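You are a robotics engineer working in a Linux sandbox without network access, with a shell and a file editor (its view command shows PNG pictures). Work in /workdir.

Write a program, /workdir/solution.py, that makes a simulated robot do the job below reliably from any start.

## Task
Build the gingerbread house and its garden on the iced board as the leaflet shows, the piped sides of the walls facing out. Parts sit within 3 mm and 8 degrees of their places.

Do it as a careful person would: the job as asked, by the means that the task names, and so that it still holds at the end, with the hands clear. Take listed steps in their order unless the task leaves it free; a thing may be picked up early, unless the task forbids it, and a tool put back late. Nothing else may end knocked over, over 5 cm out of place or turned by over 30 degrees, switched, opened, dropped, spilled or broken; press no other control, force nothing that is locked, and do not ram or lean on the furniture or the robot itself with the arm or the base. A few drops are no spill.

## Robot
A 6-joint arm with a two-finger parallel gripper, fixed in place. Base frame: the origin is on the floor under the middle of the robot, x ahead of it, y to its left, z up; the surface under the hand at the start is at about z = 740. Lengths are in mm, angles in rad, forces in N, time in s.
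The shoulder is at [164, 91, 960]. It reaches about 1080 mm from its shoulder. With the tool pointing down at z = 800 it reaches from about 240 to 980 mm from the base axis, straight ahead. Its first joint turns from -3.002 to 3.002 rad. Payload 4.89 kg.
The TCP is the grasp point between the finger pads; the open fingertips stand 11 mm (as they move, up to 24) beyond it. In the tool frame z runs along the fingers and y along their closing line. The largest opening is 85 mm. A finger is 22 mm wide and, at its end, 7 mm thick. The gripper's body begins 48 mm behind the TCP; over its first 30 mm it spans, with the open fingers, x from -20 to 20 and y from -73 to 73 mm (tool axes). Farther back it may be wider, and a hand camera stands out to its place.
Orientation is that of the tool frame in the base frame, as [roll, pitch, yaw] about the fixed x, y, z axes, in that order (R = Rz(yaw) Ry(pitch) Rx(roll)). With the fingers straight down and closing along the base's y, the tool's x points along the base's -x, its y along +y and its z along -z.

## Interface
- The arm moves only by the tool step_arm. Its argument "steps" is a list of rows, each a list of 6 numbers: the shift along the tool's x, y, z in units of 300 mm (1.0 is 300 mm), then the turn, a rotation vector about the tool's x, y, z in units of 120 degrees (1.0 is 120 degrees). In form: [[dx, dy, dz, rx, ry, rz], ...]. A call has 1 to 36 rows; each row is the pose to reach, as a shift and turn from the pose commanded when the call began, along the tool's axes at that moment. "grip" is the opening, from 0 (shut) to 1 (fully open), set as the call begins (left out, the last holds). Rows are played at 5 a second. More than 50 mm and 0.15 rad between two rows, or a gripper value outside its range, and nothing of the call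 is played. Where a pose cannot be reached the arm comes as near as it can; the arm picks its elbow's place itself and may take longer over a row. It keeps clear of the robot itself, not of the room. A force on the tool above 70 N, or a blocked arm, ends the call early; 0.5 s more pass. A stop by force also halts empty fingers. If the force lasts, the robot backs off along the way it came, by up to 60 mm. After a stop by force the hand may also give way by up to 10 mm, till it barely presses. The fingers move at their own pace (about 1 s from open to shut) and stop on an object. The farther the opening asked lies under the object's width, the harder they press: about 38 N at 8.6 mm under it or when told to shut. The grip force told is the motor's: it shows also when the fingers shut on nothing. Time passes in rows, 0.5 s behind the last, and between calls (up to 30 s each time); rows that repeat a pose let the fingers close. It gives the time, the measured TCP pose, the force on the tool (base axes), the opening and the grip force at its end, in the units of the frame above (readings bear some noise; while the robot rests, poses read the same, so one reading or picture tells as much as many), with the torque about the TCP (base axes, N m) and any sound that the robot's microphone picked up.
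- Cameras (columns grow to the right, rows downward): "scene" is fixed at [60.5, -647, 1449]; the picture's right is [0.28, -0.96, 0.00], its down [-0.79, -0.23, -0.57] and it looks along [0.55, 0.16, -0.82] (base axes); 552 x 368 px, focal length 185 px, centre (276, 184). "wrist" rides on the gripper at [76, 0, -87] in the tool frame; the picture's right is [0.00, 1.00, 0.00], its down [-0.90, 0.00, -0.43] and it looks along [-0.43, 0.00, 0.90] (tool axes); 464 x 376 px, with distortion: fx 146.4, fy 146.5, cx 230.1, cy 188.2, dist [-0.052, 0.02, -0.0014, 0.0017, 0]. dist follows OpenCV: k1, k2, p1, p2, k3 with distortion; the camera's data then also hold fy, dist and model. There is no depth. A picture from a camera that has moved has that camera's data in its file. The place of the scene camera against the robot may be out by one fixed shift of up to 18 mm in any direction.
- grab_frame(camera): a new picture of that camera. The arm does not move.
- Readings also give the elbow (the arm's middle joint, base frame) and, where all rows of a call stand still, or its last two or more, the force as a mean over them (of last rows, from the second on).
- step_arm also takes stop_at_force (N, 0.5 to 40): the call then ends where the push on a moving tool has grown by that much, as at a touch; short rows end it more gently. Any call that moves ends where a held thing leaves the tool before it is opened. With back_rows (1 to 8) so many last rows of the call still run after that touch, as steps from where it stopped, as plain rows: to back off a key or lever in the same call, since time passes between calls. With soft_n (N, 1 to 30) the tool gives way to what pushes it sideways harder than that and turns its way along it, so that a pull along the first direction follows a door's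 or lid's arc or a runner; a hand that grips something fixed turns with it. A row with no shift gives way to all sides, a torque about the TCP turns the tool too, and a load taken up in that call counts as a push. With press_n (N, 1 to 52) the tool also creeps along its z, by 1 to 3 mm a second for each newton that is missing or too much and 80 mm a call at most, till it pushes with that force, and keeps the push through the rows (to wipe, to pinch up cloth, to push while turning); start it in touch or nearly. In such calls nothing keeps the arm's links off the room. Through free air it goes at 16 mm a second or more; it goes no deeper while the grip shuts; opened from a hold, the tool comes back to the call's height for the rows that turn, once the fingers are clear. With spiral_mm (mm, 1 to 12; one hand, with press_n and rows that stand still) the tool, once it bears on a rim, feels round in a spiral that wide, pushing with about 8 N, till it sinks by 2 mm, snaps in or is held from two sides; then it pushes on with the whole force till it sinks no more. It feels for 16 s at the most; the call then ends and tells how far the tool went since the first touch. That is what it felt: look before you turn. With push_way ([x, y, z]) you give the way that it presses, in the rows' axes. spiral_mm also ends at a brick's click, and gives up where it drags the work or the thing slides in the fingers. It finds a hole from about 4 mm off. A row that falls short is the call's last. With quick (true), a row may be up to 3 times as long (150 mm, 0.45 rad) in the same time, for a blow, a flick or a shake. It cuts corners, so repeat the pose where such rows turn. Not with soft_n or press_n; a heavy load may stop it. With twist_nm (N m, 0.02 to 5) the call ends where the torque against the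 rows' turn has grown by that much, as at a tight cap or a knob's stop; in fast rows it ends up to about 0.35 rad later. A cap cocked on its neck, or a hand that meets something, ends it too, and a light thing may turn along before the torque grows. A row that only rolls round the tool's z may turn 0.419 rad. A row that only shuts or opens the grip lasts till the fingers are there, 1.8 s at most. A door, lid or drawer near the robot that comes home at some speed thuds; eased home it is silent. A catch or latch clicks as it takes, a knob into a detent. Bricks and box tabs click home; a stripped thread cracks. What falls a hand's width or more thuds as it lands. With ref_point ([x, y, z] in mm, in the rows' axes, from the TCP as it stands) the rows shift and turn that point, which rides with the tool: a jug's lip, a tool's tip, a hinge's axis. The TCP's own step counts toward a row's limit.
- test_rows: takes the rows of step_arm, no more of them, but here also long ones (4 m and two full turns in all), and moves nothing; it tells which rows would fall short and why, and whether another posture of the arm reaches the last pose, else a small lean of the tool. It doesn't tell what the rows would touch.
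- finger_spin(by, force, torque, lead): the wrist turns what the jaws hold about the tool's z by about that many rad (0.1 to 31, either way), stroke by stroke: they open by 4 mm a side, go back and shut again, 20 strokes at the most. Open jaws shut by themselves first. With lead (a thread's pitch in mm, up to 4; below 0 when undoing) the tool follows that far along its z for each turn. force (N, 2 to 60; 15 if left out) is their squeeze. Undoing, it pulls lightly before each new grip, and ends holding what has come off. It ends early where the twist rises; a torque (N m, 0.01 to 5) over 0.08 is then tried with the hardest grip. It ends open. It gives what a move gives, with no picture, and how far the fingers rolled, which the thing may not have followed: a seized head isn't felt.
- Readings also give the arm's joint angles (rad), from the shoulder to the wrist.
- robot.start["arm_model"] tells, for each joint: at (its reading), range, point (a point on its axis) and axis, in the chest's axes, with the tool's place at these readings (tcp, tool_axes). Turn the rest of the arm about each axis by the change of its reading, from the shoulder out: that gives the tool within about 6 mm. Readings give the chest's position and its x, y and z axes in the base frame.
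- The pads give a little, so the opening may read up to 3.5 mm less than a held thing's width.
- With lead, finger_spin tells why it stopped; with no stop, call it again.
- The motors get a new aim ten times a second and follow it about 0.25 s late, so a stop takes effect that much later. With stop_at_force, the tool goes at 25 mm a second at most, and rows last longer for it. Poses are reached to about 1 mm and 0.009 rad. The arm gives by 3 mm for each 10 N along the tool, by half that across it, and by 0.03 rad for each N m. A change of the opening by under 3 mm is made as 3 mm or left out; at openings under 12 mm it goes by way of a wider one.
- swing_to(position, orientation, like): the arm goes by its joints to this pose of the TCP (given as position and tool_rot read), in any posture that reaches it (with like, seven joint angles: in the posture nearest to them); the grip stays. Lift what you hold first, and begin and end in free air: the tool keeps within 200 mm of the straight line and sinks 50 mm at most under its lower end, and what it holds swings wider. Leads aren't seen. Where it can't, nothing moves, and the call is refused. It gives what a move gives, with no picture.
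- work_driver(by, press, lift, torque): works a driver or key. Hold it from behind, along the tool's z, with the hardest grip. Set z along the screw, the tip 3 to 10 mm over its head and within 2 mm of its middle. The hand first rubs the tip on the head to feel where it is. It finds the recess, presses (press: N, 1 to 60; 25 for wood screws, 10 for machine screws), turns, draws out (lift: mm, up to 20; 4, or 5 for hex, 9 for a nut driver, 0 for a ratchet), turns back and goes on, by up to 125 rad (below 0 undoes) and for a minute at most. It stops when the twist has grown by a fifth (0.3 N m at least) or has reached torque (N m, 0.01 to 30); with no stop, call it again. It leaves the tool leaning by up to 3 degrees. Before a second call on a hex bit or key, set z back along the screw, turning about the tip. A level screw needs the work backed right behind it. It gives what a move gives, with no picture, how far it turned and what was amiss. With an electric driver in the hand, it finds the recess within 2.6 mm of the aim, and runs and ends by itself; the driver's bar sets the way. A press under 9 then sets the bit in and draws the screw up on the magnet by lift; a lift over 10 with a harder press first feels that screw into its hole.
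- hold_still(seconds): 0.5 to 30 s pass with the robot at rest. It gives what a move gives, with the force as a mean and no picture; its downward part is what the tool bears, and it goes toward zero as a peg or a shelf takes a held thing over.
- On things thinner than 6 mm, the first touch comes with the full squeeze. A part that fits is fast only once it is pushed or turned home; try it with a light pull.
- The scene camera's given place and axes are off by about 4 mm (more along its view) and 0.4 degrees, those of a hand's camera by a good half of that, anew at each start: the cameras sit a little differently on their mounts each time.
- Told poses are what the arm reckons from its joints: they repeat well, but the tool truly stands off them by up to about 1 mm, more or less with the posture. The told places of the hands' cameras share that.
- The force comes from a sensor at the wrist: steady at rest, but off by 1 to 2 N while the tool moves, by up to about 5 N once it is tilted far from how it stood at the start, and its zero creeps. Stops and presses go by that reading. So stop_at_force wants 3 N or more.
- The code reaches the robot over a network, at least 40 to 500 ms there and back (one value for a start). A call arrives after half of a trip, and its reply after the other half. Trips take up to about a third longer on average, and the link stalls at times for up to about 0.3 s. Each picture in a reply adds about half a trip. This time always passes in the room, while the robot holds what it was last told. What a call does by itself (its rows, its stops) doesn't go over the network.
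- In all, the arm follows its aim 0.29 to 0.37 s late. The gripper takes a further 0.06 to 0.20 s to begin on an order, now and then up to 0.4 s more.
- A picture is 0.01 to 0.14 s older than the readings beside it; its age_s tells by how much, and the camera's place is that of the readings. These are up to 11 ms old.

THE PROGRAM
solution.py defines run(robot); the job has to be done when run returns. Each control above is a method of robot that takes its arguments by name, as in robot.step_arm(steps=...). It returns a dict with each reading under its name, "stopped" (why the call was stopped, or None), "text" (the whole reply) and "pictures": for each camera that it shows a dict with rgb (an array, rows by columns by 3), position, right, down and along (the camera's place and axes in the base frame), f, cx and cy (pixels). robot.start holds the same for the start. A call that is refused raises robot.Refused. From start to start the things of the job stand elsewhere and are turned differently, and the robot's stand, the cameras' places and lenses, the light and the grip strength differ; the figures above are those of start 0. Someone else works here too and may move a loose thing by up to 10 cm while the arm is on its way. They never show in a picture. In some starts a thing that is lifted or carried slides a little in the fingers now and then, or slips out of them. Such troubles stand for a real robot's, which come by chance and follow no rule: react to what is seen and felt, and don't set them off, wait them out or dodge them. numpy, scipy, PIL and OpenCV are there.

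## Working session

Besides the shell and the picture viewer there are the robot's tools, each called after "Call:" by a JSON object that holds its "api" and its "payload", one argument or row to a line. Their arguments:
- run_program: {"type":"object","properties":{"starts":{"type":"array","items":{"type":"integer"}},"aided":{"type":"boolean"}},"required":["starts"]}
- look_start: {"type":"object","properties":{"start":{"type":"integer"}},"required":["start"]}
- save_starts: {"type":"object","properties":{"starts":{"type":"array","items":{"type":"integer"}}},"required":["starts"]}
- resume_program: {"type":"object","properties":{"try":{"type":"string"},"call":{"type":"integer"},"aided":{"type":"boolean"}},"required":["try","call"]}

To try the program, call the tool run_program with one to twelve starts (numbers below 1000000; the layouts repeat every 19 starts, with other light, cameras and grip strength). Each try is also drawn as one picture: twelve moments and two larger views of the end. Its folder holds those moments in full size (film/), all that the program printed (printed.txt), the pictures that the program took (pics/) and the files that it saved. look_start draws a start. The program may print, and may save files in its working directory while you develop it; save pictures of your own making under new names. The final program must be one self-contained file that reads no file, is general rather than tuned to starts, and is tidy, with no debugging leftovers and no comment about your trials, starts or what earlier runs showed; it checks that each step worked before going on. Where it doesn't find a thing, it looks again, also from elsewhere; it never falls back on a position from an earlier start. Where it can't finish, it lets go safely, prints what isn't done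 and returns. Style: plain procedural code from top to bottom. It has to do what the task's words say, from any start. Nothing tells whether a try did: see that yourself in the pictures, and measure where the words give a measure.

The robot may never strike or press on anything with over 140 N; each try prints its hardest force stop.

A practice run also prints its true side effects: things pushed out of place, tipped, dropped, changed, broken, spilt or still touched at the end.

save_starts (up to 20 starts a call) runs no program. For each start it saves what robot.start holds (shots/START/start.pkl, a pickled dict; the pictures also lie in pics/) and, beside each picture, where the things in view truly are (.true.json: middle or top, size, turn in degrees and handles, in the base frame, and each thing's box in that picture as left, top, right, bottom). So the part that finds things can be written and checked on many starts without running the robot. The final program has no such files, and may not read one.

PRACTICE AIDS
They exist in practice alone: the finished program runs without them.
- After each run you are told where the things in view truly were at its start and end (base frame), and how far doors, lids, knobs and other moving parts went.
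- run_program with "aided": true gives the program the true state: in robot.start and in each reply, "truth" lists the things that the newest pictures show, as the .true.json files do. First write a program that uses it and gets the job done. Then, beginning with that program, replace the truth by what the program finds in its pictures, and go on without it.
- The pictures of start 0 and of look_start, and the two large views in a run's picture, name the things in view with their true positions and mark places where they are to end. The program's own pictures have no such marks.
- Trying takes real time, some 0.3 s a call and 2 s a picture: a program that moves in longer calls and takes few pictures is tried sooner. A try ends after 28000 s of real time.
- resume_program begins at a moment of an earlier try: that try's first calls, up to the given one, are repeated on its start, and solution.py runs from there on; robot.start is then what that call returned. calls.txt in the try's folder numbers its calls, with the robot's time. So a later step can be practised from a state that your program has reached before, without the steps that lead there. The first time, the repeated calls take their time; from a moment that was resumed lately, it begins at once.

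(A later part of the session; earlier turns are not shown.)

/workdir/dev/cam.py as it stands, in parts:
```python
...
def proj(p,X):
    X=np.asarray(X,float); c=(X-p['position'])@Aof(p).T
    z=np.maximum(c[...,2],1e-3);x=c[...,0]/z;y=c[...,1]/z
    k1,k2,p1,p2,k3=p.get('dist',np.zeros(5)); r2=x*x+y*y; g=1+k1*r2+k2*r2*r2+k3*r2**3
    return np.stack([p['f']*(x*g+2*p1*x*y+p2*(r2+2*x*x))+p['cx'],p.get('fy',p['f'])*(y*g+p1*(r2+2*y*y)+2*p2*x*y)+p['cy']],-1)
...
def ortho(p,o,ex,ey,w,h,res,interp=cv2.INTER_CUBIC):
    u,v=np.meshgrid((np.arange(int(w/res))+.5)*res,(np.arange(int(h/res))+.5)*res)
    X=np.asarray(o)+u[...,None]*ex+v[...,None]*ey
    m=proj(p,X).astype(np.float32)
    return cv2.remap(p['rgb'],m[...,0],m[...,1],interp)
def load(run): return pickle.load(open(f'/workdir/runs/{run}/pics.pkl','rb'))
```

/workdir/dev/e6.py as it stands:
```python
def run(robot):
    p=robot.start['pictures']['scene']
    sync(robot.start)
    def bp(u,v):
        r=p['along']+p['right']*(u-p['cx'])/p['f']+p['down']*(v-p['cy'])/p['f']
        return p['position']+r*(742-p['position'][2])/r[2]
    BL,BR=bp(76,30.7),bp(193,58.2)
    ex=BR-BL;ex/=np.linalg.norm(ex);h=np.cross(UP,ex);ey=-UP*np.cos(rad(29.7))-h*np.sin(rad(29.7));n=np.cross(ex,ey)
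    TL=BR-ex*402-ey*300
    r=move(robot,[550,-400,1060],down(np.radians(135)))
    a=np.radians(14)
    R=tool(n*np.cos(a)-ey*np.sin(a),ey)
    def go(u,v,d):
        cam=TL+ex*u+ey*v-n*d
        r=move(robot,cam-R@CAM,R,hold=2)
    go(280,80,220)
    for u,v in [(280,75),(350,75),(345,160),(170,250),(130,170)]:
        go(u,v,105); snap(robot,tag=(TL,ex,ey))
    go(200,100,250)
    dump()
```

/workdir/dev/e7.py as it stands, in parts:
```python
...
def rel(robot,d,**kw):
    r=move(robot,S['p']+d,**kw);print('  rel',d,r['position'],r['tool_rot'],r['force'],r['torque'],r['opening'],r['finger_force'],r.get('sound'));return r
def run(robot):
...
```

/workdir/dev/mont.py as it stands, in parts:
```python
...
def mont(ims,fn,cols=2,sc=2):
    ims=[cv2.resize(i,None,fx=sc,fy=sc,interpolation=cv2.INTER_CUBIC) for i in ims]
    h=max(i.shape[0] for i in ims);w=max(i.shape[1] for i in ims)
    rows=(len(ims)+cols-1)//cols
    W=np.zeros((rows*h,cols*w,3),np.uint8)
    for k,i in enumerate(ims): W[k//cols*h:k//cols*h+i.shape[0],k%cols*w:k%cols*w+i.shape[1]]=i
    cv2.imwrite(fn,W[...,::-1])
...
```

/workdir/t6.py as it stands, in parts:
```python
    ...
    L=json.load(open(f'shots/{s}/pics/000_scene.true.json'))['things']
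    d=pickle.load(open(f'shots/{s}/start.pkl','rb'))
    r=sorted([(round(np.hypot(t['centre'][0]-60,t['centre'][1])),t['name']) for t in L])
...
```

View /workdir/m1.png

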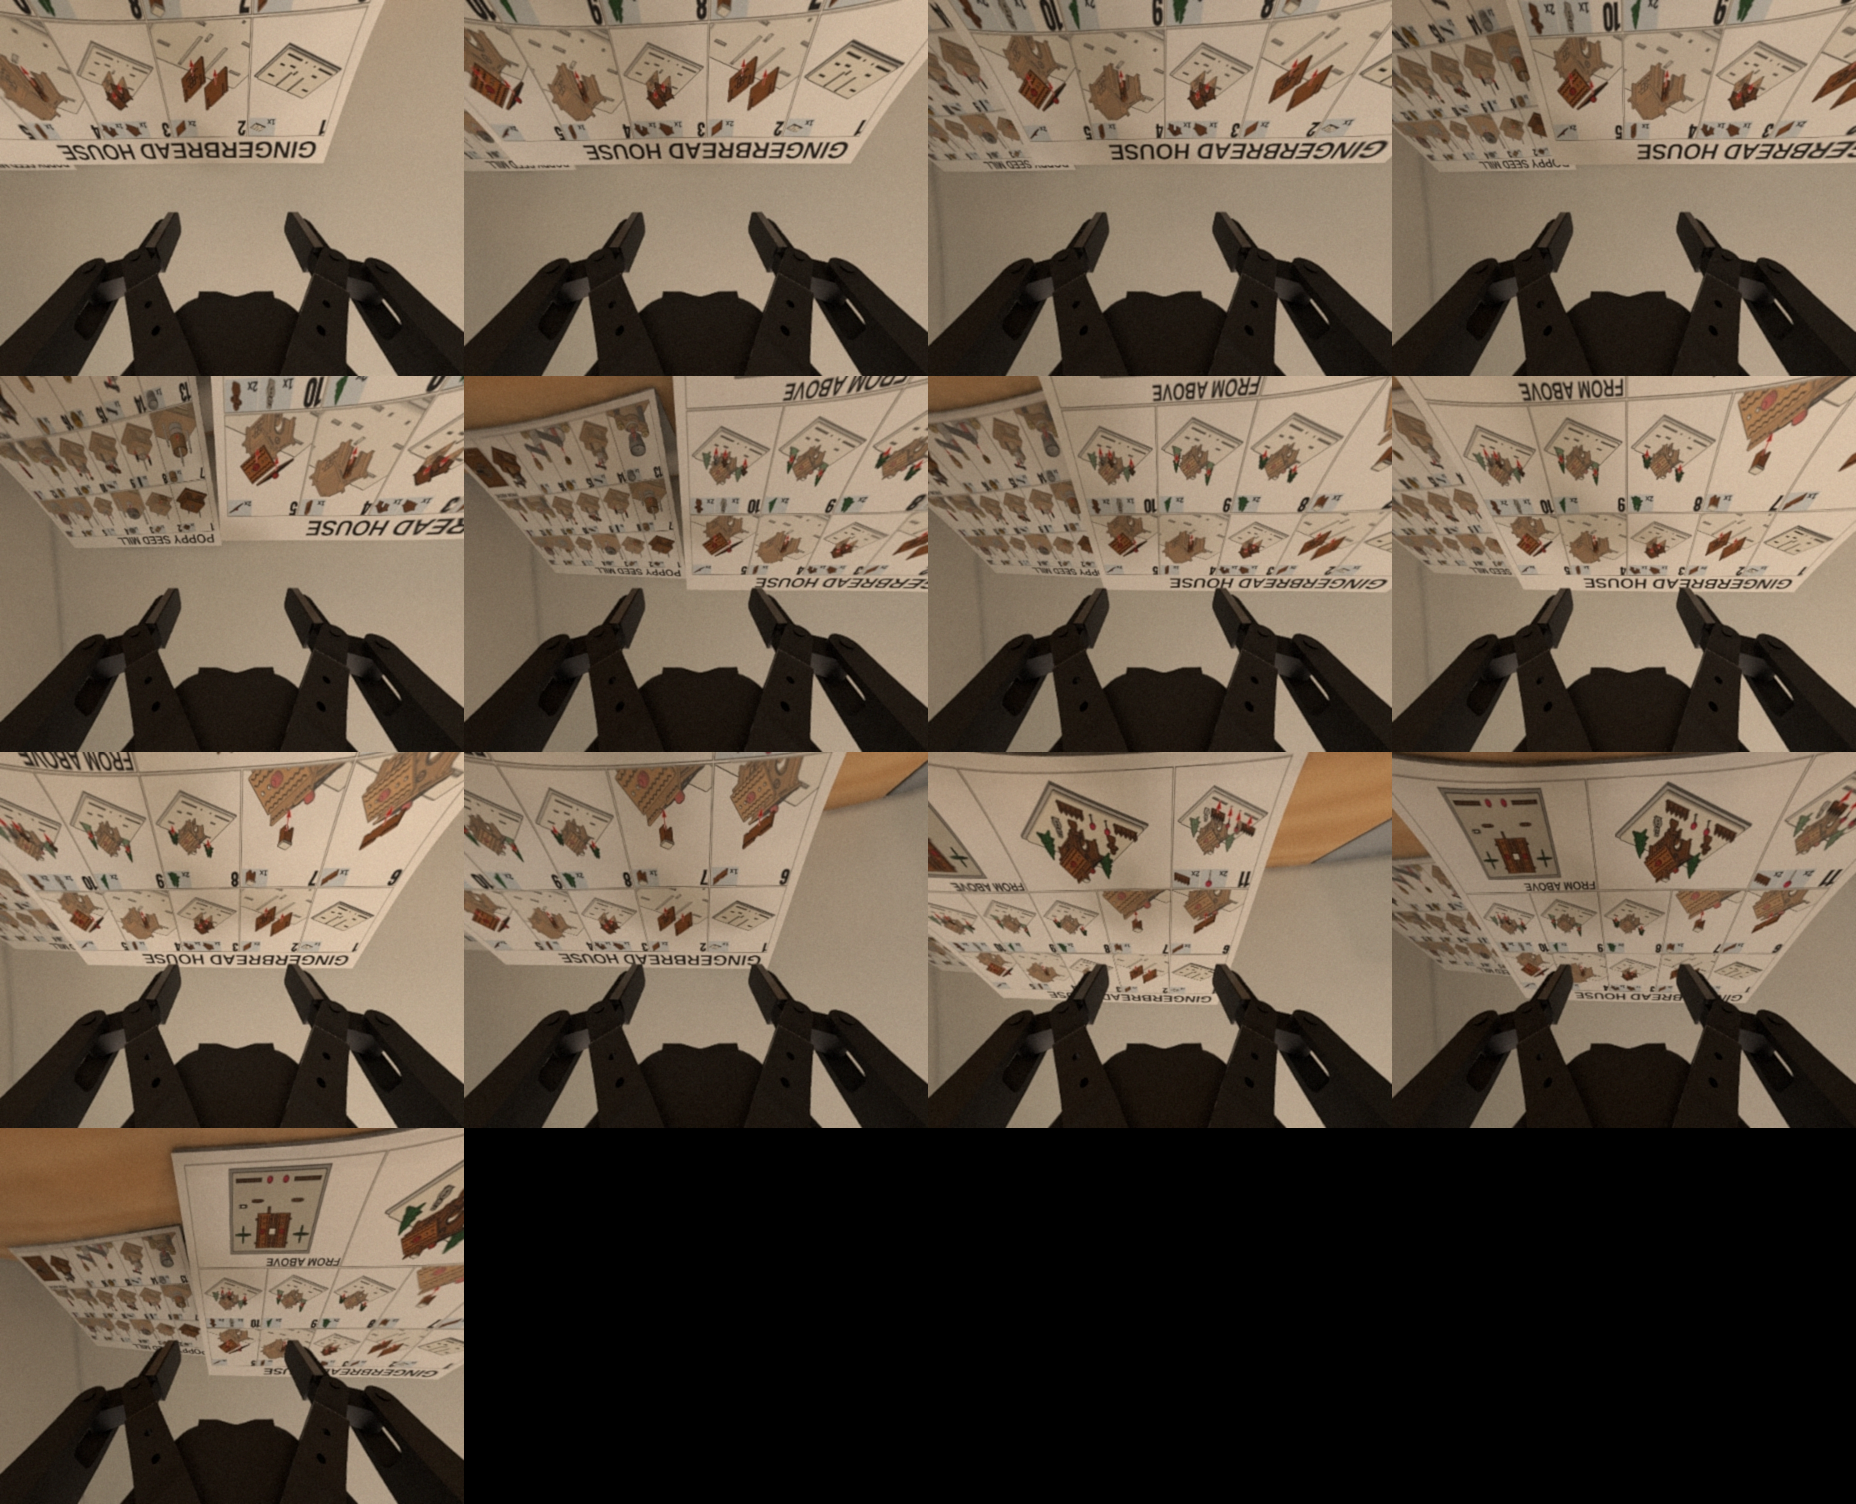

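View /workdir/m2.png

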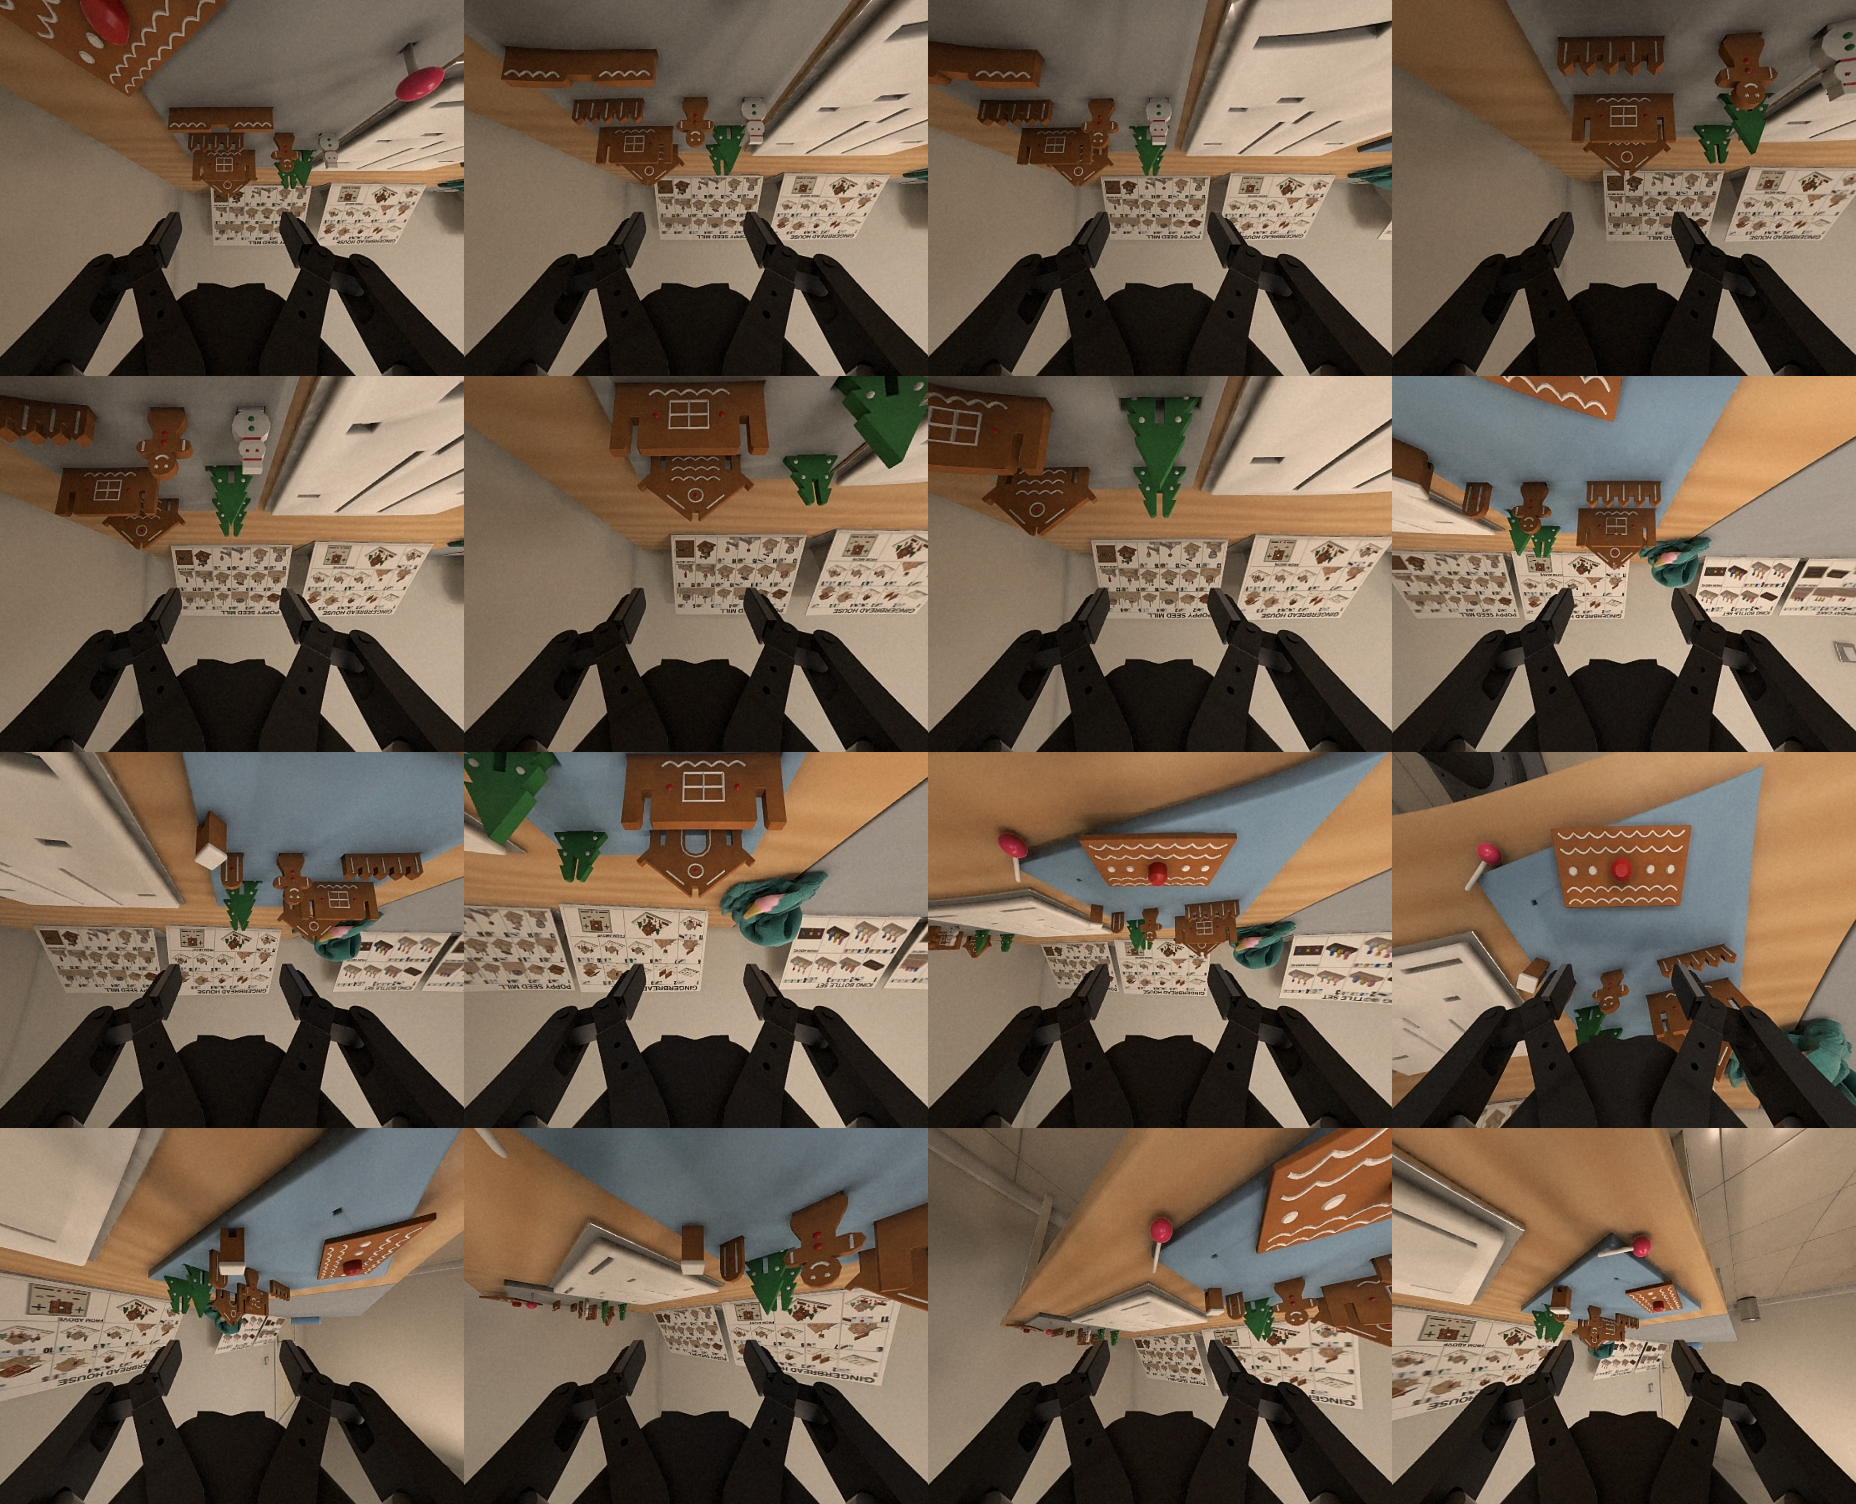

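```bash
cd /workdir; df -h . | tail -1; python - <<'E'
import pickle,sys,cv2,numpy as np
sys.path.insert(0,'dev')
from cam import *;from mont import mont
ims=[]
for s in range(19):
    st=pickle.load(open(f'shots/{s}/start.pkl','rb'))
    p=st['pictures']['scene']
    im=ortho(p,[-150,150,760],np.array([1,0,0]),np.array([0,-1,0]),1200,1200,3.2)
    cv2.putText(im,str(s),(5,20),0,.7,(255,255,0),2)
    ims.append(im)
    print(s,st['position'],st['tool_rot'],p['position'].round(),round(p['f']),round(st['pictures']['wrist']['f']),st['pictures']['wrist']['rgb'].shape,st['opening'])
mont(ims,'m.png',5,1)
print(st.keys());print(st['pictures']['wrist'].keys())
E
```

```text
/dev/vda        252G  1.6G   80G   2% /
0 [520.7, -326.3, 1061.9] [-3.142, 0.0, 3.14] [  60. -647. 1449.] 185 146 (376, 464, 3) 85.2
1 [197.7, -481.8, 989.5] [-3.141, 0.0, -3.141] [ 224. -648. 1286.] 185 146 (376, 464, 3) 85.2
2 [413.4, -136.3, 999.2] [-3.14, 0.002, 3.142] [  62. -653. 1450.] 185 146 (376, 464, 3) 85.0
3 [334.3, -300.2, 1056.6] [-3.14, 0.0, -3.14] [  53. -644. 1447.] 226 146 (376, 464, 3) 85.3
4 [448.5, -309.3, 1015.1] [3.141, -0.002, 3.142] [ 399. -645. 1446.] 253 146 (376, 464, 3) 85.2
5 [46.8, -537.2, 1087.5] [3.14, 0.0, -3.14] [  54. -645. 1447.] 214 146 (376, 464, 3) 85.1
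6 [550.8, -269.4, 1065.4] [3.142, 0.0, -3.141] [ 221. -495. 1286.] 185 146 (376, 464, 3) 85.2
7 [415.0, -418.1, 983.5] [3.141, 0.0, -3.141] [ 404.  484. 1458.] 274 146 (376, 464, 3) 85.2
8 [506.5, -216.7, 1032.4] [3.141, 0.0, -3.142] [  60. -498. 1289.] 185 146 (376, 464, 3) 85.3
9 [617.7, -35.1, 982.4] [-3.142, 0.0, 3.141] [  62. -650. 1449.] 235 146 (376, 464, 3) 85.1
10 [481.4, -199.0, 1067.9] [3.141, 0.0, 3.142] [ 228. -505. 1288.] 185 146 (376, 464, 3) 85.3
11 [368.0, -334.9, 1077.9] [3.141, 0.0, -3.142] [ 219. -640. 1289.] 185 146 (376, 464, 3) 85.3
12 [331.6, -285.5, 1006.4] [-3.141, 0.0, -3.141] [ 226. -500. 1447.] 264 146 (376, 464, 3) 85.2
13 [393.7, -263.9, 1013.0] [-3.142, -0.002, 3.142] [  54. -643. 1287.] 185 146 (376, 464, 3) 85.1
14 [151.6, -442.2, 1043.3] [3.141, 0.0, -3.141] [ 228. -502. 1448.] 185 146 (376, 464, 3) 85.2
15 [489.8, -39.7, 1014.0] [3.14, 0.0, 3.141] [ 399. -642. 1447.] 222 146 (376, 464, 3) 85.2
16 [584.1, -3.2, 1055.7] [-3.141, 0.0, -3.141] [ 394. -642. 1448.] 234 146 (376, 464, 3) 85.1
17 [286.4, -468.8, 1006.0] [3.142, 0.002, 3.141] [ 220. -643. 1447.] 185 146 (376, 464, 3) 85.3
18 [442.7, -226.8, 1070.3] [-3.14, -0.002, 3.142] [ 222. -502. 1286.] 185 146 (376, 464, 3) 85.1
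dict_keys(['stopped', 'text', 'time_s', 'position', 'tool_rot', 'force', 'torque', 'opening', 'finger_force', 'joint angles', 'elbow', 'chest position', 'chest axes', 'pictures', 'arm_model'])
dict_keys(['position', 'right', 'down', 'along', 'f', 'cx', 'cy', 'fy', 'dist', 'model', 'age_s', 'rgb'])
```

View /workdir/m.png

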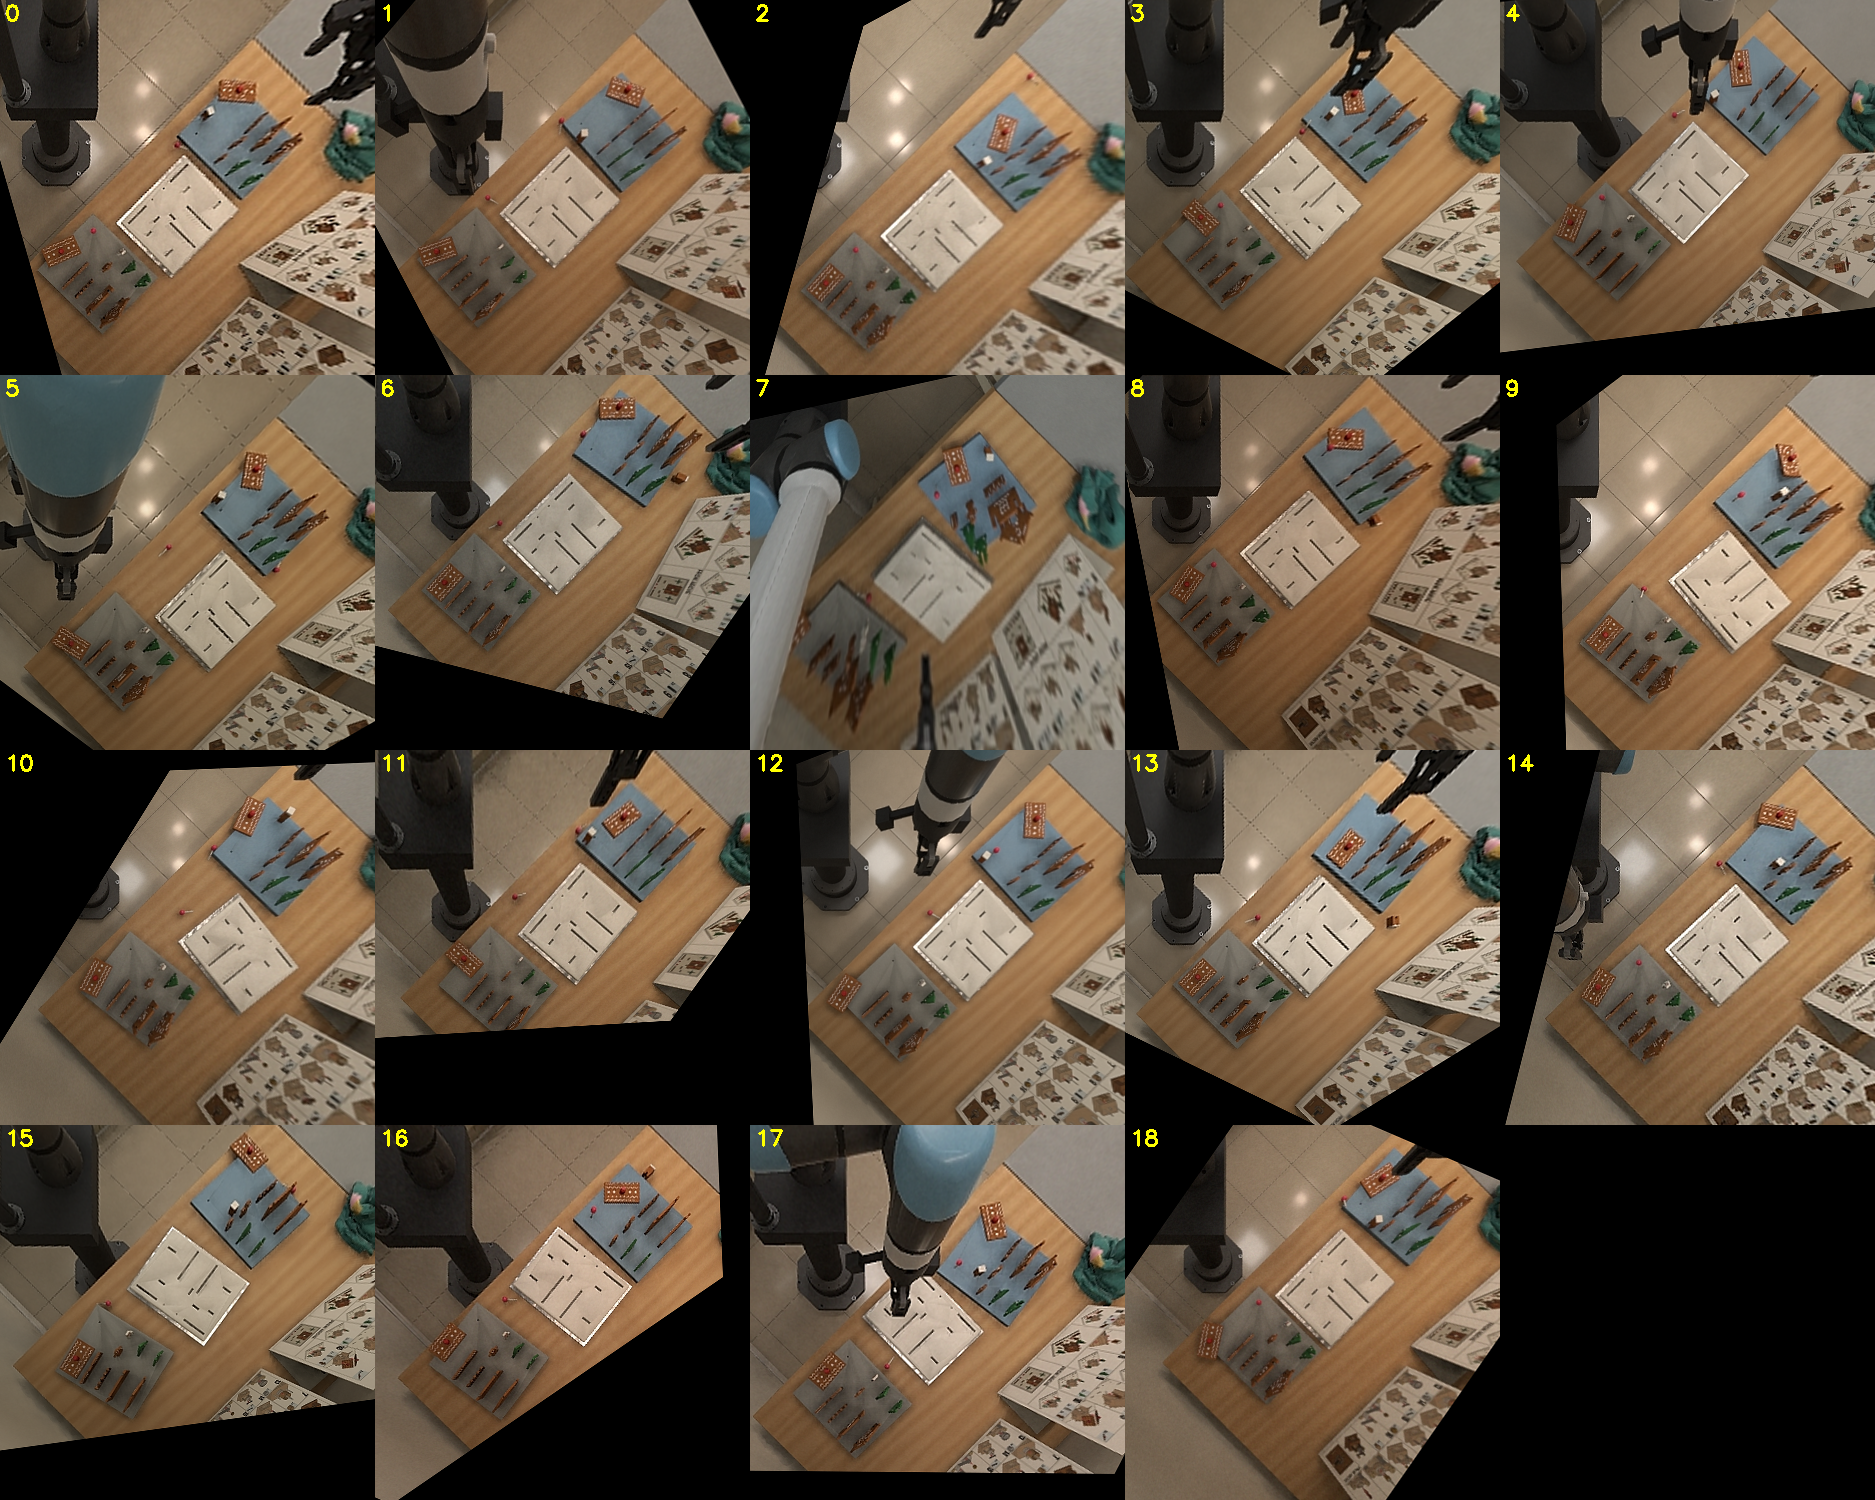

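```bash
mkdir -p /workdir/dev/src; cd /workdir/dev/src; cat > a_model.py <<'E'
"""Builds the gingerbread house and its garden from the parts in the two racks.

Lengths are in mm, angles in rad, poses are 4 x 4 matrices in the base frame.
A part's own frame lies in the middle of its foot, z up, the piped side toward -y.
"""
import cv2
import numpy as np
from scipy.ndimage import gaussian_filter1d
from scipy.spatial.transform import Rotation

X, Y, Z = np.eye(3)
DEG = np.pi / 180
TABLE = 740.0
RACK_TOP, BOARD_TOP, SLOT_DEPTH = 14.0, 20.0, 10.0
RANDOM = np.random.default_rng(1)
WORLD = []
inv = np.linalg.inv


# ---------------------------------------------------------------- poses

def unit(v):
    return np.asarray(v, float) / np.linalg.norm(v)


def heading(angle):
    return np.array([np.cos(angle), np.sin(angle), 0.0])


def frame(position, axes):
    pose = np.eye(4)
    pose[:3, :3], pose[:3, 3] = axes, position
    return pose


def turned(axis, angle):
    return frame((0, 0, 0), Rotation.from_rotvec(np.asarray(axis) * angle).as_matrix())


def at(x=0.0, y=0.0, z=0.0, yaw=0.0):
    return frame((x, y, z), turned(Z, yaw)[:3, :3])


def raised(pose, height):
    return at(z=height) @ pose


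def nudges(steps):
    """Poses from rows of a shift and a rotation vector."""
    steps = np.atleast_2d(steps)
    poses = np.tile(np.eye(4), (len(steps), 1, 1))
    poses[:, :3, 3] = steps[:, :3]
    poses[:, :3, :3] = Rotation.from_rotvec(steps[:, 3:]).as_matrix()
    return poses


def difference(start, end):
    """Shift and rotation vector from one pose to another, in the first one's axes."""
    step = inv(start) @ end
    return np.r_[step[:3, 3], Rotation.from_matrix(step[:3, :3]).as_rotvec()]


def carry(pose, points):
    return np.asarray(points, float) @ pose[:3, :3].T + pose[:3, 3]


def pointing(position, z, x):
    z = unit(z)
    x = unit(x - z * (x @ z))
    return frame(position, np.column_stack([x, np.cross(z, x), z]))


# ---------------------------------------------------------------- shapes

BROWN, RED, PINK, GREEN, BLUE, GREY, WHITE, DARK = range(8)


def solid(vertices, faces, colour, core, spacing=4.0):
    """A closed mesh, with sample points along its outer edges."""
    vertices = np.asarray(vertices, float)
    normals = np.array([unit(np.cross(vertices[f], vertices[np.roll(f, -1)]).sum(0)) for f in faces])
    owner = {(a, b): k for k, f in enumerate(faces) for a, b in zip(f, np.roll(f, -1))}
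    edges = []
    for (a, b), k in owner.items():
        side, n1, n2 = vertices[b] - vertices[a], normals[k], normals[owner[b, a]]
        if a < b and np.cross(n1, n2) @ side > -1e-6:
            count = int(np.ceil(np.linalg.norm(side) / spacing))
            edges += [np.r_[vertices[a] + side * (i + 0.5) / count, side / count, n1, n2, colour, core]
                      for i in range(count)]
    return {'vertices': vertices, 'faces': faces, 'normals': normals, 'edges': np.array(edges), 'colour': colour}


def prism(half, thickness, colour, core=2.0, spacing=4.0):
    """A slab from the right half of its outline, given as x, z from the foot upward."""
    outline = list(half) + [(-x, z) for x, z in half[::-1] if x > 0]
    n = len(outline)
    vertices = [(x, y, z) for y in (-thickness / 2, thickness / 2) for x, z in outline]
    faces = [list(range(n)), list(range(2 * n - 1, n - 1, -1))]
    faces += [[i, i + n, (i + 1) % n + n, (i + 1) % n] for i in range(n)]
    return solid(vertices, faces, colour, core, spacing)


def block(width, depth, low, high, colour, core, spacing=4.0):
    return prism([(width / 2, low), (width / 2, high)], depth, colour, core, spacing)


def lathe(profile, colour, core, n=14):
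    vertices = [heading(2 * np.pi * i / n) * r + Z * z for r, z in profile for i in range(n)]
    faces = [list(range(n - 1, -1, -1)), list(range(len(vertices) - n, len(vertices)))]
    faces += [[k + i, k + (i + 1) % n, k + (i + 1) % n + n, k + i + n]
              for k in range(0, len(vertices) - n, n) for i in range(n)]
    return solid(vertices, faces, colour, core)


def slot(x, y, width, depth):
    corners = [(x + a * width / 2, y + b * depth / 2, BOARD_TOP) for a, b in ((-1, -1), (1, -1), (1, 1), (-1, 1))]
    return solid(corners, [[0, 1, 2, 3], [3, 2, 1, 0]], DARK, 2.0, 8.0)


def arc(radius, z, first, last, n):
    return [(radius * np.cos(a), z + radius * np.sin(a)) for a in np.linspace(first, last, n) * DEG]


GABLE = [(34.5, 0), (34.5, 28.5), (41.5, 28.5), (41.5, 0), (52, 0), (52, 32.5), (65.5, 48), (59.5, 53), (55, 47.3),
         (3.6, 90), (3.6, 79.5)]
PLATES = {
    'wall': ([(56, 0), (56, 66), (43.5, 66), (43.5, 38), (36.5, 38), (36.5, 66)], BROWN),
    'window gable': (GABLE, BROWN),
    'doorway gable': (arc(12, 27, 75, 0, 4) + [(12, 0)] + GABLE, BROWN),
    'door': ([(12, 0)] + arc(12, 38, 0, 78, 5), BROWN),
    'ridge': ([(58, 0), (58, 37), (10.5, 37), (10.5, 32)], BROWN),
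    'forked tree': ([(15, 0), (15, 10), (30, 10), (21, 32), (23.5, 32), (15, 52), (17.5, 52), (9, 70), (3.5, 70),
                     (3.5, 40)], GREEN),
    'pointed tree': ([(3.5, 30), (3.5, 0), (30, 0), (21, 22), (23.5, 22), (15, 42), (17.5, 42), (0, 80)], GREEN),
    'man': ([(12, 0), (12, 10), (14.5, 15), (9, 32), (9, 38.5), (19, 40), (21, 44.5), (16, 50.5)]
            + arc(10, 57.5, -40, 78, 6), BROWN),
    'snowman': ([(10, 0)] + arc(14.5, 25, -46, 68, 7) + arc(10, 48, -50, 45, 5) + [(7, 63)], WHITE),
    'fence': ([(40, 0), (40, 31), (34, 38), (28, 31), (28, 25), (23, 25), (23, 31), (17, 38), (11, 31), (11, 25),
               (6, 25), (6, 31), (0, 38)], BROWN),
}
BOARD_SLOTS = [(-38, 50, 7, 113), (38, 50, 7, 113), (-110, 60, 31, 7), (110, 60, 31, 7), (19, -14, 7, 25),
               (-75, -45, 25, 7), (62, -45, 25, 7), (112, -30, 21, 7), (-95, -100, 81, 7), (95, -100, 81, 7),
               (-26, -100, 5, 5), (26, -100, 5, 5)]
SHAPES = {name: [prism(half, 6, colour)] for name, (half, colour) in PLATES.items()}
SHAPES.update({
    'roof': [block(116, 66, 0, 6, BROWN, 6), lathe([(9, 6), (9, 17), (6, 21)], RED, 5)],
    'chimney': [prism([(3.5, 10), (3.5, 0), (11, 0), (11, 32)], 20, BROWN, 3, 3.0), block(22, 20, 32, 35, WHITE, 2, 3.0)],
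    'lollipop': [lathe(arc(9, 41, -78, 78, 8), PINK, 5), lathe([(2, 0), (2, 32)], WHITE, 2, 8)],
    'board': [block(320, 260, 0, BOARD_TOP - 4, WHITE, 40, 20.0), block(300, 240, BOARD_TOP - 4, BOARD_TOP, WHITE, 40, 300.0)],
    'grey rack': [block(260, 300, 0, RACK_TOP, GREY, 15, 12.0)],
    'blue rack': [block(260, 300, 0, RACK_TOP, BLUE, 15, 12.0)],
})
SLOT_EDGES = np.vstack([slot(*place)['edges'] for place in BOARD_SLOTS])

# Where each plate stands in its rack.
SHARED_SLOTS = {'wall': (55, 55), 'fence': (65, 0), 'man': (-35, 0), 'pointed tree': (-85, 55), 'forked tree': (-85, 115)}
RACK_SLOTS = {
    'grey rack': {**SHARED_SLOTS, 'window gable': (50, 115), 'ridge': (55, -50), 'snowman': (-100, 0)},
    'blue rack': {**{name: (-x, y) for name, (x, y) in SHARED_SLOTS.items()}, 'doorway gable': (-50, 115), 'door': (100, 0)},
}


def new_thing(name, pose, base=None):
    """Enters a thing into the world. With a base, it moves along with that rack or board."""
    thing = {'name': name, 'pose': pose, 'base': base, 'solids': SHAPES[name],
             'edges': np.vstack([s['edges'] for s in SHAPES[name]])}
    WORLD.append(thing)
    return thing


def forget(thing):
    WORLD[:] = [other for other in WORLD if other is not thing and other['base'] is not thing]


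def riders(base):
    return [thing for thing in WORLD if thing['base'] is base]


def put(thing, pose):
    step = pose @ inv(thing['pose'])
    for rider in riders(thing):
        rider['pose'] = step @ rider['pose']
    thing['pose'] = pose


def edges_with_riders(base):
    """Edge samples of a rack or the board and of all that stands in it, in its own frame."""
    rows = [base['edges']]
    for rider in riders(base):
        pose, edges = inv(base['pose']) @ rider['pose'], rider['edges'].copy()
        edges[:, :12] = (edges[:, :12].reshape(-1, 3) @ pose[:3, :3].T).reshape(-1, 12)
        edges[:, :3] += pose[:3, 3]
        rows.append(edges)
    return np.vstack(rows)


E
cat > b_vision.py <<'E'
# ---------------------------------------------------------------- pictures

EYE = {'mount': np.eye(4), 'white': np.array([1.0, 0.9, 0.8])}


def ramp(value, zero, one):
    return np.clip((value - zero) / (one - zero), 0, 1)


def colour_maps(rgb):
    """How much each pixel looks like each of the colours."""
    r, g, b = np.log(np.maximum(cv2.GaussianBlur(rgb, (0, 0), 0.6), 0) / EYE['white'] + 4).transpose(2, 0, 1)
    warm, yellow, light = r - g, g - b, np.minimum(np.minimum(r, g), b) / 0.4
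    return np.array([
        ramp(warm, 0.32, 0.48) * ramp(warm, 1.2, 0.9) * ramp(yellow, 0.1, 0.3),
        ramp(warm, 0.8, 1.2) * ramp(yellow, -0.3, -0.1),
        ramp(warm, 0.5, 1.0) * ramp(yellow, 0.0, -0.25),
        ramp(warm, -0.15, -0.45) * ramp(yellow, 0.15, 0.4),
        ramp(warm, -0.08, -0.2) * ramp(yellow, -0.03, -0.13),
        ramp(abs(warm), 0.2, 0.08) * ramp(abs(yellow), 0.3, 0.14),
        light, -light], np.float32)


def make_view(picture):
    """A picture freed of distortion, with its camera and a mask of what the fingers leave open."""
    rgb = picture['rgb'].astype(np.float32)
    lens = np.array([[picture['f'], 0, picture['cx']], [0, picture.get('fy', picture['f']), picture['cy']], [0, 0, 1]])
    hidden = np.ones(rgb.shape[:2], np.uint8)
    hidden[3:-3, 3:-3] = 0
    on_hand = 'dist' in picture
    if on_hand:
        grid = cv2.initUndistortRectifyMap(lens, np.array(picture['dist'], float), None, lens, rgb.shape[1::-1], cv2.CV_32FC1)
        rgb = cv2.remap(rgb, *grid, cv2.INTER_CUBIC, borderMode=cv2.BORDER_REPLICATE)
        hidden = cv2.remap(hidden, *grid, cv2.INTER_NEAREST, borderValue=1) | hidden
        black = (cv2.blur(rgb, (3, 3)).max(2) < 50).astype(np.uint8)
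        black[:int(picture['cy']) + 8] = 0
        hidden |= cv2.dilate(black, np.ones((7, 7), np.uint8))
        hidden[int(picture['cy']) + 90:] = 1
    axes = np.column_stack([picture['right'], picture['down'], picture['along']])
    return {'rgb': rgb, 'maps': colour_maps(rgb), 'open': hidden == 0, 'lens': lens, 'on_hand': on_hand,
            'told': frame(picture['position'], Rotation.from_matrix(axes).as_matrix())}


def camera(view):
    return view['told'] @ EYE['mount'] if view['on_hand'] else view['told']


def pixels(view, points):
    """Pixel places of points that are given in the camera's frame."""
    lens = view['lens']
    return points[..., :2] / np.maximum(points[..., 2:], 1.0) * lens.diagonal()[:2] + lens[:2, 2]


def project(view, points):
    return pixels(view, carry(inv(camera(view)), points))


def at_height(view, pixel, z):
    """The point at height z that a pixel shows."""
    eye = camera(view)
    ray = eye[:3, :3] @ inv(view['lens']) @ np.r_[pixel, 1]
    return eye[:3, 3] + ray * (z - eye[2, 3]) / min(ray[2], -1e-3)


def index(view, places):
    height, width = view['open'].shape
    return (np.clip(places[..., 1] + 0.5, 0, height - 1).astype(int), np.clip(places[..., 0] + 0.5, 0, width - 1).astype(int))


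def in_front(corners):
    """The part of a polygon that lies in front of the camera."""
    if corners[:, 2].min() > 10:
        return corners
    kept = []
    for a, b in zip(corners, np.roll(corners, -1, 0)):
        if a[2] > 10:
            kept.append(a)
        if (a[2] > 10) != (b[2] > 10):
            kept.append(a + (b - a) * (10 - a[2]) / (b[2] - a[2]))
    return np.array(kept).reshape(-1, 3)


def render(view, things):
    """The depth and the colour (-1 for none) that these things give each pixel."""
    height, width = view['open'].shape
    nearness, colour = np.full((height, width), 1e-4), np.full((height, width), -1)
    for thing in things:
        pose = inv(camera(view)) @ thing['pose']
        for body in thing['solids']:
            vertices, normals = carry(pose, body['vertices']), body['normals'] @ pose[:3, :3].T
            for face, normal in zip(body['faces'], normals):
                offset = normal @ vertices[face[0]]
                corners = in_front(vertices[face]) if offset < -1e-3 else []
                if len(corners) < 3:
                    continue
                places = pixels(view, corners)
                u0, v0 = np.maximum(places.min(0), 0).astype(int)
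                u1, v1 = np.minimum(places.max(0) + 2, (width, height)).astype(int)
                if u1 <= u0 or v1 <= v0:
                    continue
                mask = np.zeros((v1 - v0, u1 - u0), np.uint8)
                cv2.fillPoly(mask, [np.round((places - (u0, v0)) * 16).astype(np.int32)], 1, shift=4)
                a, b, c = normal @ inv(view['lens']) / offset
                near = np.clip(a * np.arange(u0, u1) + b * np.arange(v0, v1)[:, None] + c,
                               1 / corners[:, 2].max(), 1 / corners[:, 2].min())
                wins = (mask > 0) & (near > nearness[v0:v1, u0:u1])
                nearness[v0:v1, u0:u1][wins] = near[wins]
                colour[v0:v1, u0:u1][wins] = body['colour']
    return 1 / nearness, colour


def outline(edges, view, poses):
    """For each pose: the edge samples' pixels, outward normals, lengths (0 off the silhouette) and depths."""
    poses = (inv(camera(view)) @ poses).astype(np.float32)
    edges = edges.astype(np.float32)
    axes, origin = poses[:, :3, :3].transpose(0, 2, 1), poses[:, None, :3, 3]
    points = edges[:, :3] @ axes + origin
    eye = -(axes @ origin.transpose(0, 2, 1))[..., 0]
    facing = [eye @ n.T > (n * edges[:, :3]).sum(1) for n in (edges[:, 6:9], edges[:, 9:12])]
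    sign = (facing[0].astype(np.float32) - facing[1]) * (points[..., 2] > 15)
    places = pixels(view, points)
    along = pixels(view, points + edges[:, 3:6] @ axes) - places
    length = np.hypot(along[..., 0], along[..., 1]) + 1e-6
    normals = along[..., ::-1] * (-1, 1) * (sign / length)[..., None]
    return places, normals, length * abs(sign), np.maximum(points[..., 2], 15)


def likeness(edges, views, poses, probe):
    """For each pose, how well the silhouette parts the thing's colour from other colours (-1 to 1)."""
    colours, scores = edges[:, 12].astype(int), []
    for batch in np.array_split(poses, len(poses) * len(edges) // 200000 + 1):
        gain = total = 1e-6
        for view in views:
            places, normals, length, depth = outline(edges, view, batch)
            scale = view['lens'][0, 0] / depth
            inner = index(view, places - normals * np.maximum(scale * np.minimum(probe, edges[:, 13]), 1.0)[..., None])
            outer = index(view, places + normals * np.maximum(scale * probe, 1.3)[..., None])
            step = np.clip(view['maps'][(colours, *inner)] - view['maps'][(colours, *outer)], -1, 1)
            seen = view['open'][inner] & view['open'][outer]
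            gain = gain + (step * length * seen).sum(1)
            total = total + (length * np.where(seen, 1, 0.3)).sum(1)
        scores.append(gain / total)
    return np.concatenate(scores)


def search(edges, views, poses, spread, probe, keep=30):
    """Climbs from the best of many poses to the one that fits the views best. Gives it and its likeness."""
    few = edges[RANDOM.permutation(len(edges))[:max(150, 6000000 // len(poses))]]
    poses = poses[np.argsort(-likeness(few, views, poses, probe))[:keep]]
    for shrink in 0.7 ** np.arange(8):
        steps = RANDOM.normal(size=(len(poses), 30, 6)) * spread * shrink
        steps[:, 0] = 0
        tried = poses[:, None] @ nudges(steps.reshape(-1, 6)).reshape(len(poses), -1, 4, 4)
        scores = likeness(edges, views, tried.reshape(-1, 4, 4), max(probe * shrink, 2.0)).reshape(len(poses), -1)
        order = np.argsort(-scores.max(1))[:max(4, int(len(poses) * 0.7))]
        poses = tried[order, scores.argmax(1)[order]]
    return poses[0], scores.max()


def match_edges(thing, edges, view, reach):
    """Finds, across each visible piece of the silhouette, the edge in the picture."""
    places, normals, length, depth = (a[0] for a in outline(edges, view, thing['pose'][None]))
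    distance, behind = render(view, WORLD)
    colours = edges[:, 12].astype(int)
    inner, outer = index(view, places - normals), index(view, places + 2 * normals)
    slack = np.where(colours == DARK, 6, 4)
    seen = ((length > 0.7) & view['open'][inner] & view['open'][outer] & (behind[outer] != colours)
            & (distance[outer] > depth - slack) & (distance[inner] > depth - 12))
    if not seen.any():
        return np.zeros((0, 3)), np.zeros((0, 2)), np.zeros((0, 2)), np.zeros(0), 0.0
    places, normals, length, colours = places[seen], normals[seen], length[seen], colours[seen]
    offsets = np.arange(-reach - 2, reach + 2.1, 0.25)
    sideways = normals[:, ::-1] * (1, -1) * np.minimum(length, 8)[:, None]
    grid = places[:, None] + normals[:, None] * offsets[:, None]
    profile = np.mean([cv2.remap(view['rgb'], (grid + sideways[:, None] * k).astype(np.float32), None, cv2.INTER_LINEAR)
                       for k in (-0.3, -0.1, 0.1, 0.3)], 0)
    slope = 4 * np.linalg.norm(gaussian_filter1d(profile, 2.5, axis=1, order=1), axis=2)
    kind = view['maps'][(colours[:, None], *index(view, grid))]
    contrast = np.clip(kind[:, 1:-15] - kind[:, 15:-1], 0, 1)
    before, middle, after = slope[:, 7:-9], slope[:, 8:-8], slope[:, 9:-7]
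    merit = (middle > before) * (middle >= after) * contrast * np.sqrt(middle) / (1 + (offsets[8:-8] / reach) ** 2)
    best = np.arange(len(places)), merit.argmax(1)
    found = (merit[best] > 0) & (contrast[best] > 0.3) & (middle[best] > 4)
    bend = np.minimum(before[best] - 2 * middle[best] + after[best], -1e-6)
    offset = offsets[8:-8][best[1]] + 0.125 * (before[best] - after[best]) / bend
    weight = np.minimum(length, 8) * contrast[best] * np.minimum(middle[best] / 20, 1)
    return (edges[seen, :3][found], (places + normals * offset[:, None])[found], normals[found], weight[found],
            np.minimum(length, 8).sum())


def refine(thing, views, sigma, edges=None, reaches=(3, 2, 1.5), calibrate=False):
    """Fits a thing's pose to the edges in the views; sigma says how far it may be from the present one.

    With calibrate, the hand camera's mount is fitted along. Gives the share of the outline that was found.
    """
    edges = thing['edges'] if edges is None else edges
    first, share = thing['pose'], 0.0
    stiffness = 1 / np.r_[sigma, np.array([4, 4, 4, 0.01, 0.01, 0.01]) * (1 if calibrate else 1e-4), 0.15] ** 2
    mount, swell = EYE['mount'], 0.0
    for reach in reaches:
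        matches = [match_edges(thing, edges, view, reach) for view in views]
        for _ in range(4):
            system = np.diag(stiffness)
            pull = -stiffness * np.r_[difference(first, thing['pose']), difference(mount, EYE['mount']), swell]
            found = 0.0
            for view, (points, targets, normals, weight, _) in zip(views, matches):
                pose = inv(camera(view)) @ thing['pose']
                seen = carry(pose, points)
                miss = ((pixels(view, seen) - targets) * normals).sum(1) + swell
                way = normals * view['lens'].diagonal()[:2] / seen[:, 2:]
                way = np.c_[way, -(way * seen[:, :2]).sum(1) / seen[:, 2]]
                own = way @ pose[:3, :3]
                slopes = np.c_[own, np.cross(points, own), -way, -np.cross(seen, way), np.ones(len(miss))]
                trust = weight / (1 + (miss / (0.25 * reach)) ** 2)
                system += slopes.T @ (slopes * trust[:, None])
                pull -= slopes.T @ (trust * miss)
                found += (weight * (abs(miss) < 0.8)).sum()
            step = np.linalg.solve(system, pull)
            put(thing, thing['pose'] @ nudges(step[:6])[0])
            swell += step[12]
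            if calibrate:
                EYE['mount'] = EYE['mount'] @ nudges(step[6:12])[0]
        share = found / (sum(match[4] for match in matches) + 20)
    return share


E
cat > ../t_board.py <<'E'
import pickle,json,time
exec(open('/workdir/dev/src/a_model.py').read()+open('/workdir/dev/src/b_vision.py').read())
np.set_printoptions(precision=2,suppress=True,linewidth=150)
def grid(c,r,step,yaws):
    xs=np.arange(-r,r+.1,step);x,y,a=[g.ravel() for g in np.meshgrid(xs,xs,yaws)]
    k=np.hypot(x,y)<=r
    return nudges(np.c_[c[0]+x,c[1]+y,x*0+TABLE,x*0,x*0,a][k])
for s in range(19):
    st=pickle.load(open(f'/workdir/shots/{s}/start.pkl','rb'));t0=time.time()
    v=make_view(st['pictures']['scene'])
    T=[t for t in json.load(open(f'/workdir/shots/{s}/pics/000_scene.true.json')) if t['name']=='iced board'][0]
    e=np.vstack([SHAPES['board'][0]['edges']])
    p,sc=search(e,[v],grid((60,0),900,30,np.arange(12)*15*DEG),[15,15,0,0,0,.12],25,keep=60)
    print(s,p[:2,3]-T['centre'][:2],round((np.degrees(np.arctan2(p[1,0],p[0,0]))-T['yaw']+90)%180-90,1),round(sc,2),round(time.time()-t0,1))
E
cd /workdir; python dev/t_board.py
```

```text
Traceback (most recent call last):
  File "/workdir/dev/t_board.py", line 11, in <module>
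    T=[t for t in json.load(open(f'/workdir/shots/{s}/pics/000_scene.true.json')) if t['name']=='iced board'][0]
                                                                                     ~^^^^^^^^
TypeError: string indices must be integers, not 'str'
```

```bash
cd /workdir; sed -i "s/scene.true.json')) if/scene.true.json'))['things'] if/" dev/t_board.py; python dev/t_board.py
```

```text
0 [-2.24  3.94] -0.2 0.64 0.6
1 [-15.79  -3.21] -0.3 0.6 0.6
2 [-1284.   672.] -89.0 1.0 0.6
3 [-2.89 -3.26] 0.3 0.56 0.6
4 [-0.72 -2.5 ] -0.8 0.49 0.6
5 [ 4.9  21.56] -2.2 0.61 0.6
6 [-12.57  17.74] 0.6 0.45 0.6
7 [ -5.89 -27.51] 0.9 0.55 0.6
8 [ 1.64 10.6 ] -0.1 0.62 0.6
9 [ 1.2 -4.4] -0.6 0.65 0.6
10 [-1248.   981.] 81.0 1.0 0.6
11 [-4.87 18.64] 0.1 0.54 0.6
12 [ 5.91 11.9 ] -0.6 0.56 0.6
13 [-2.53 -3.81] -1.7 0.48 0.6
14 [2.45 1.62] 0.4 0.69 0.6
15 [-8.18 -2.68] -0.2 0.51 0.6
16 [-10.91   2.28] 0.2 0.57 0.6
17 [32.34 12.81] -89.1 0.54 0.5
18 [ 8.84 -3.62] 0.7 0.46 0.6
```

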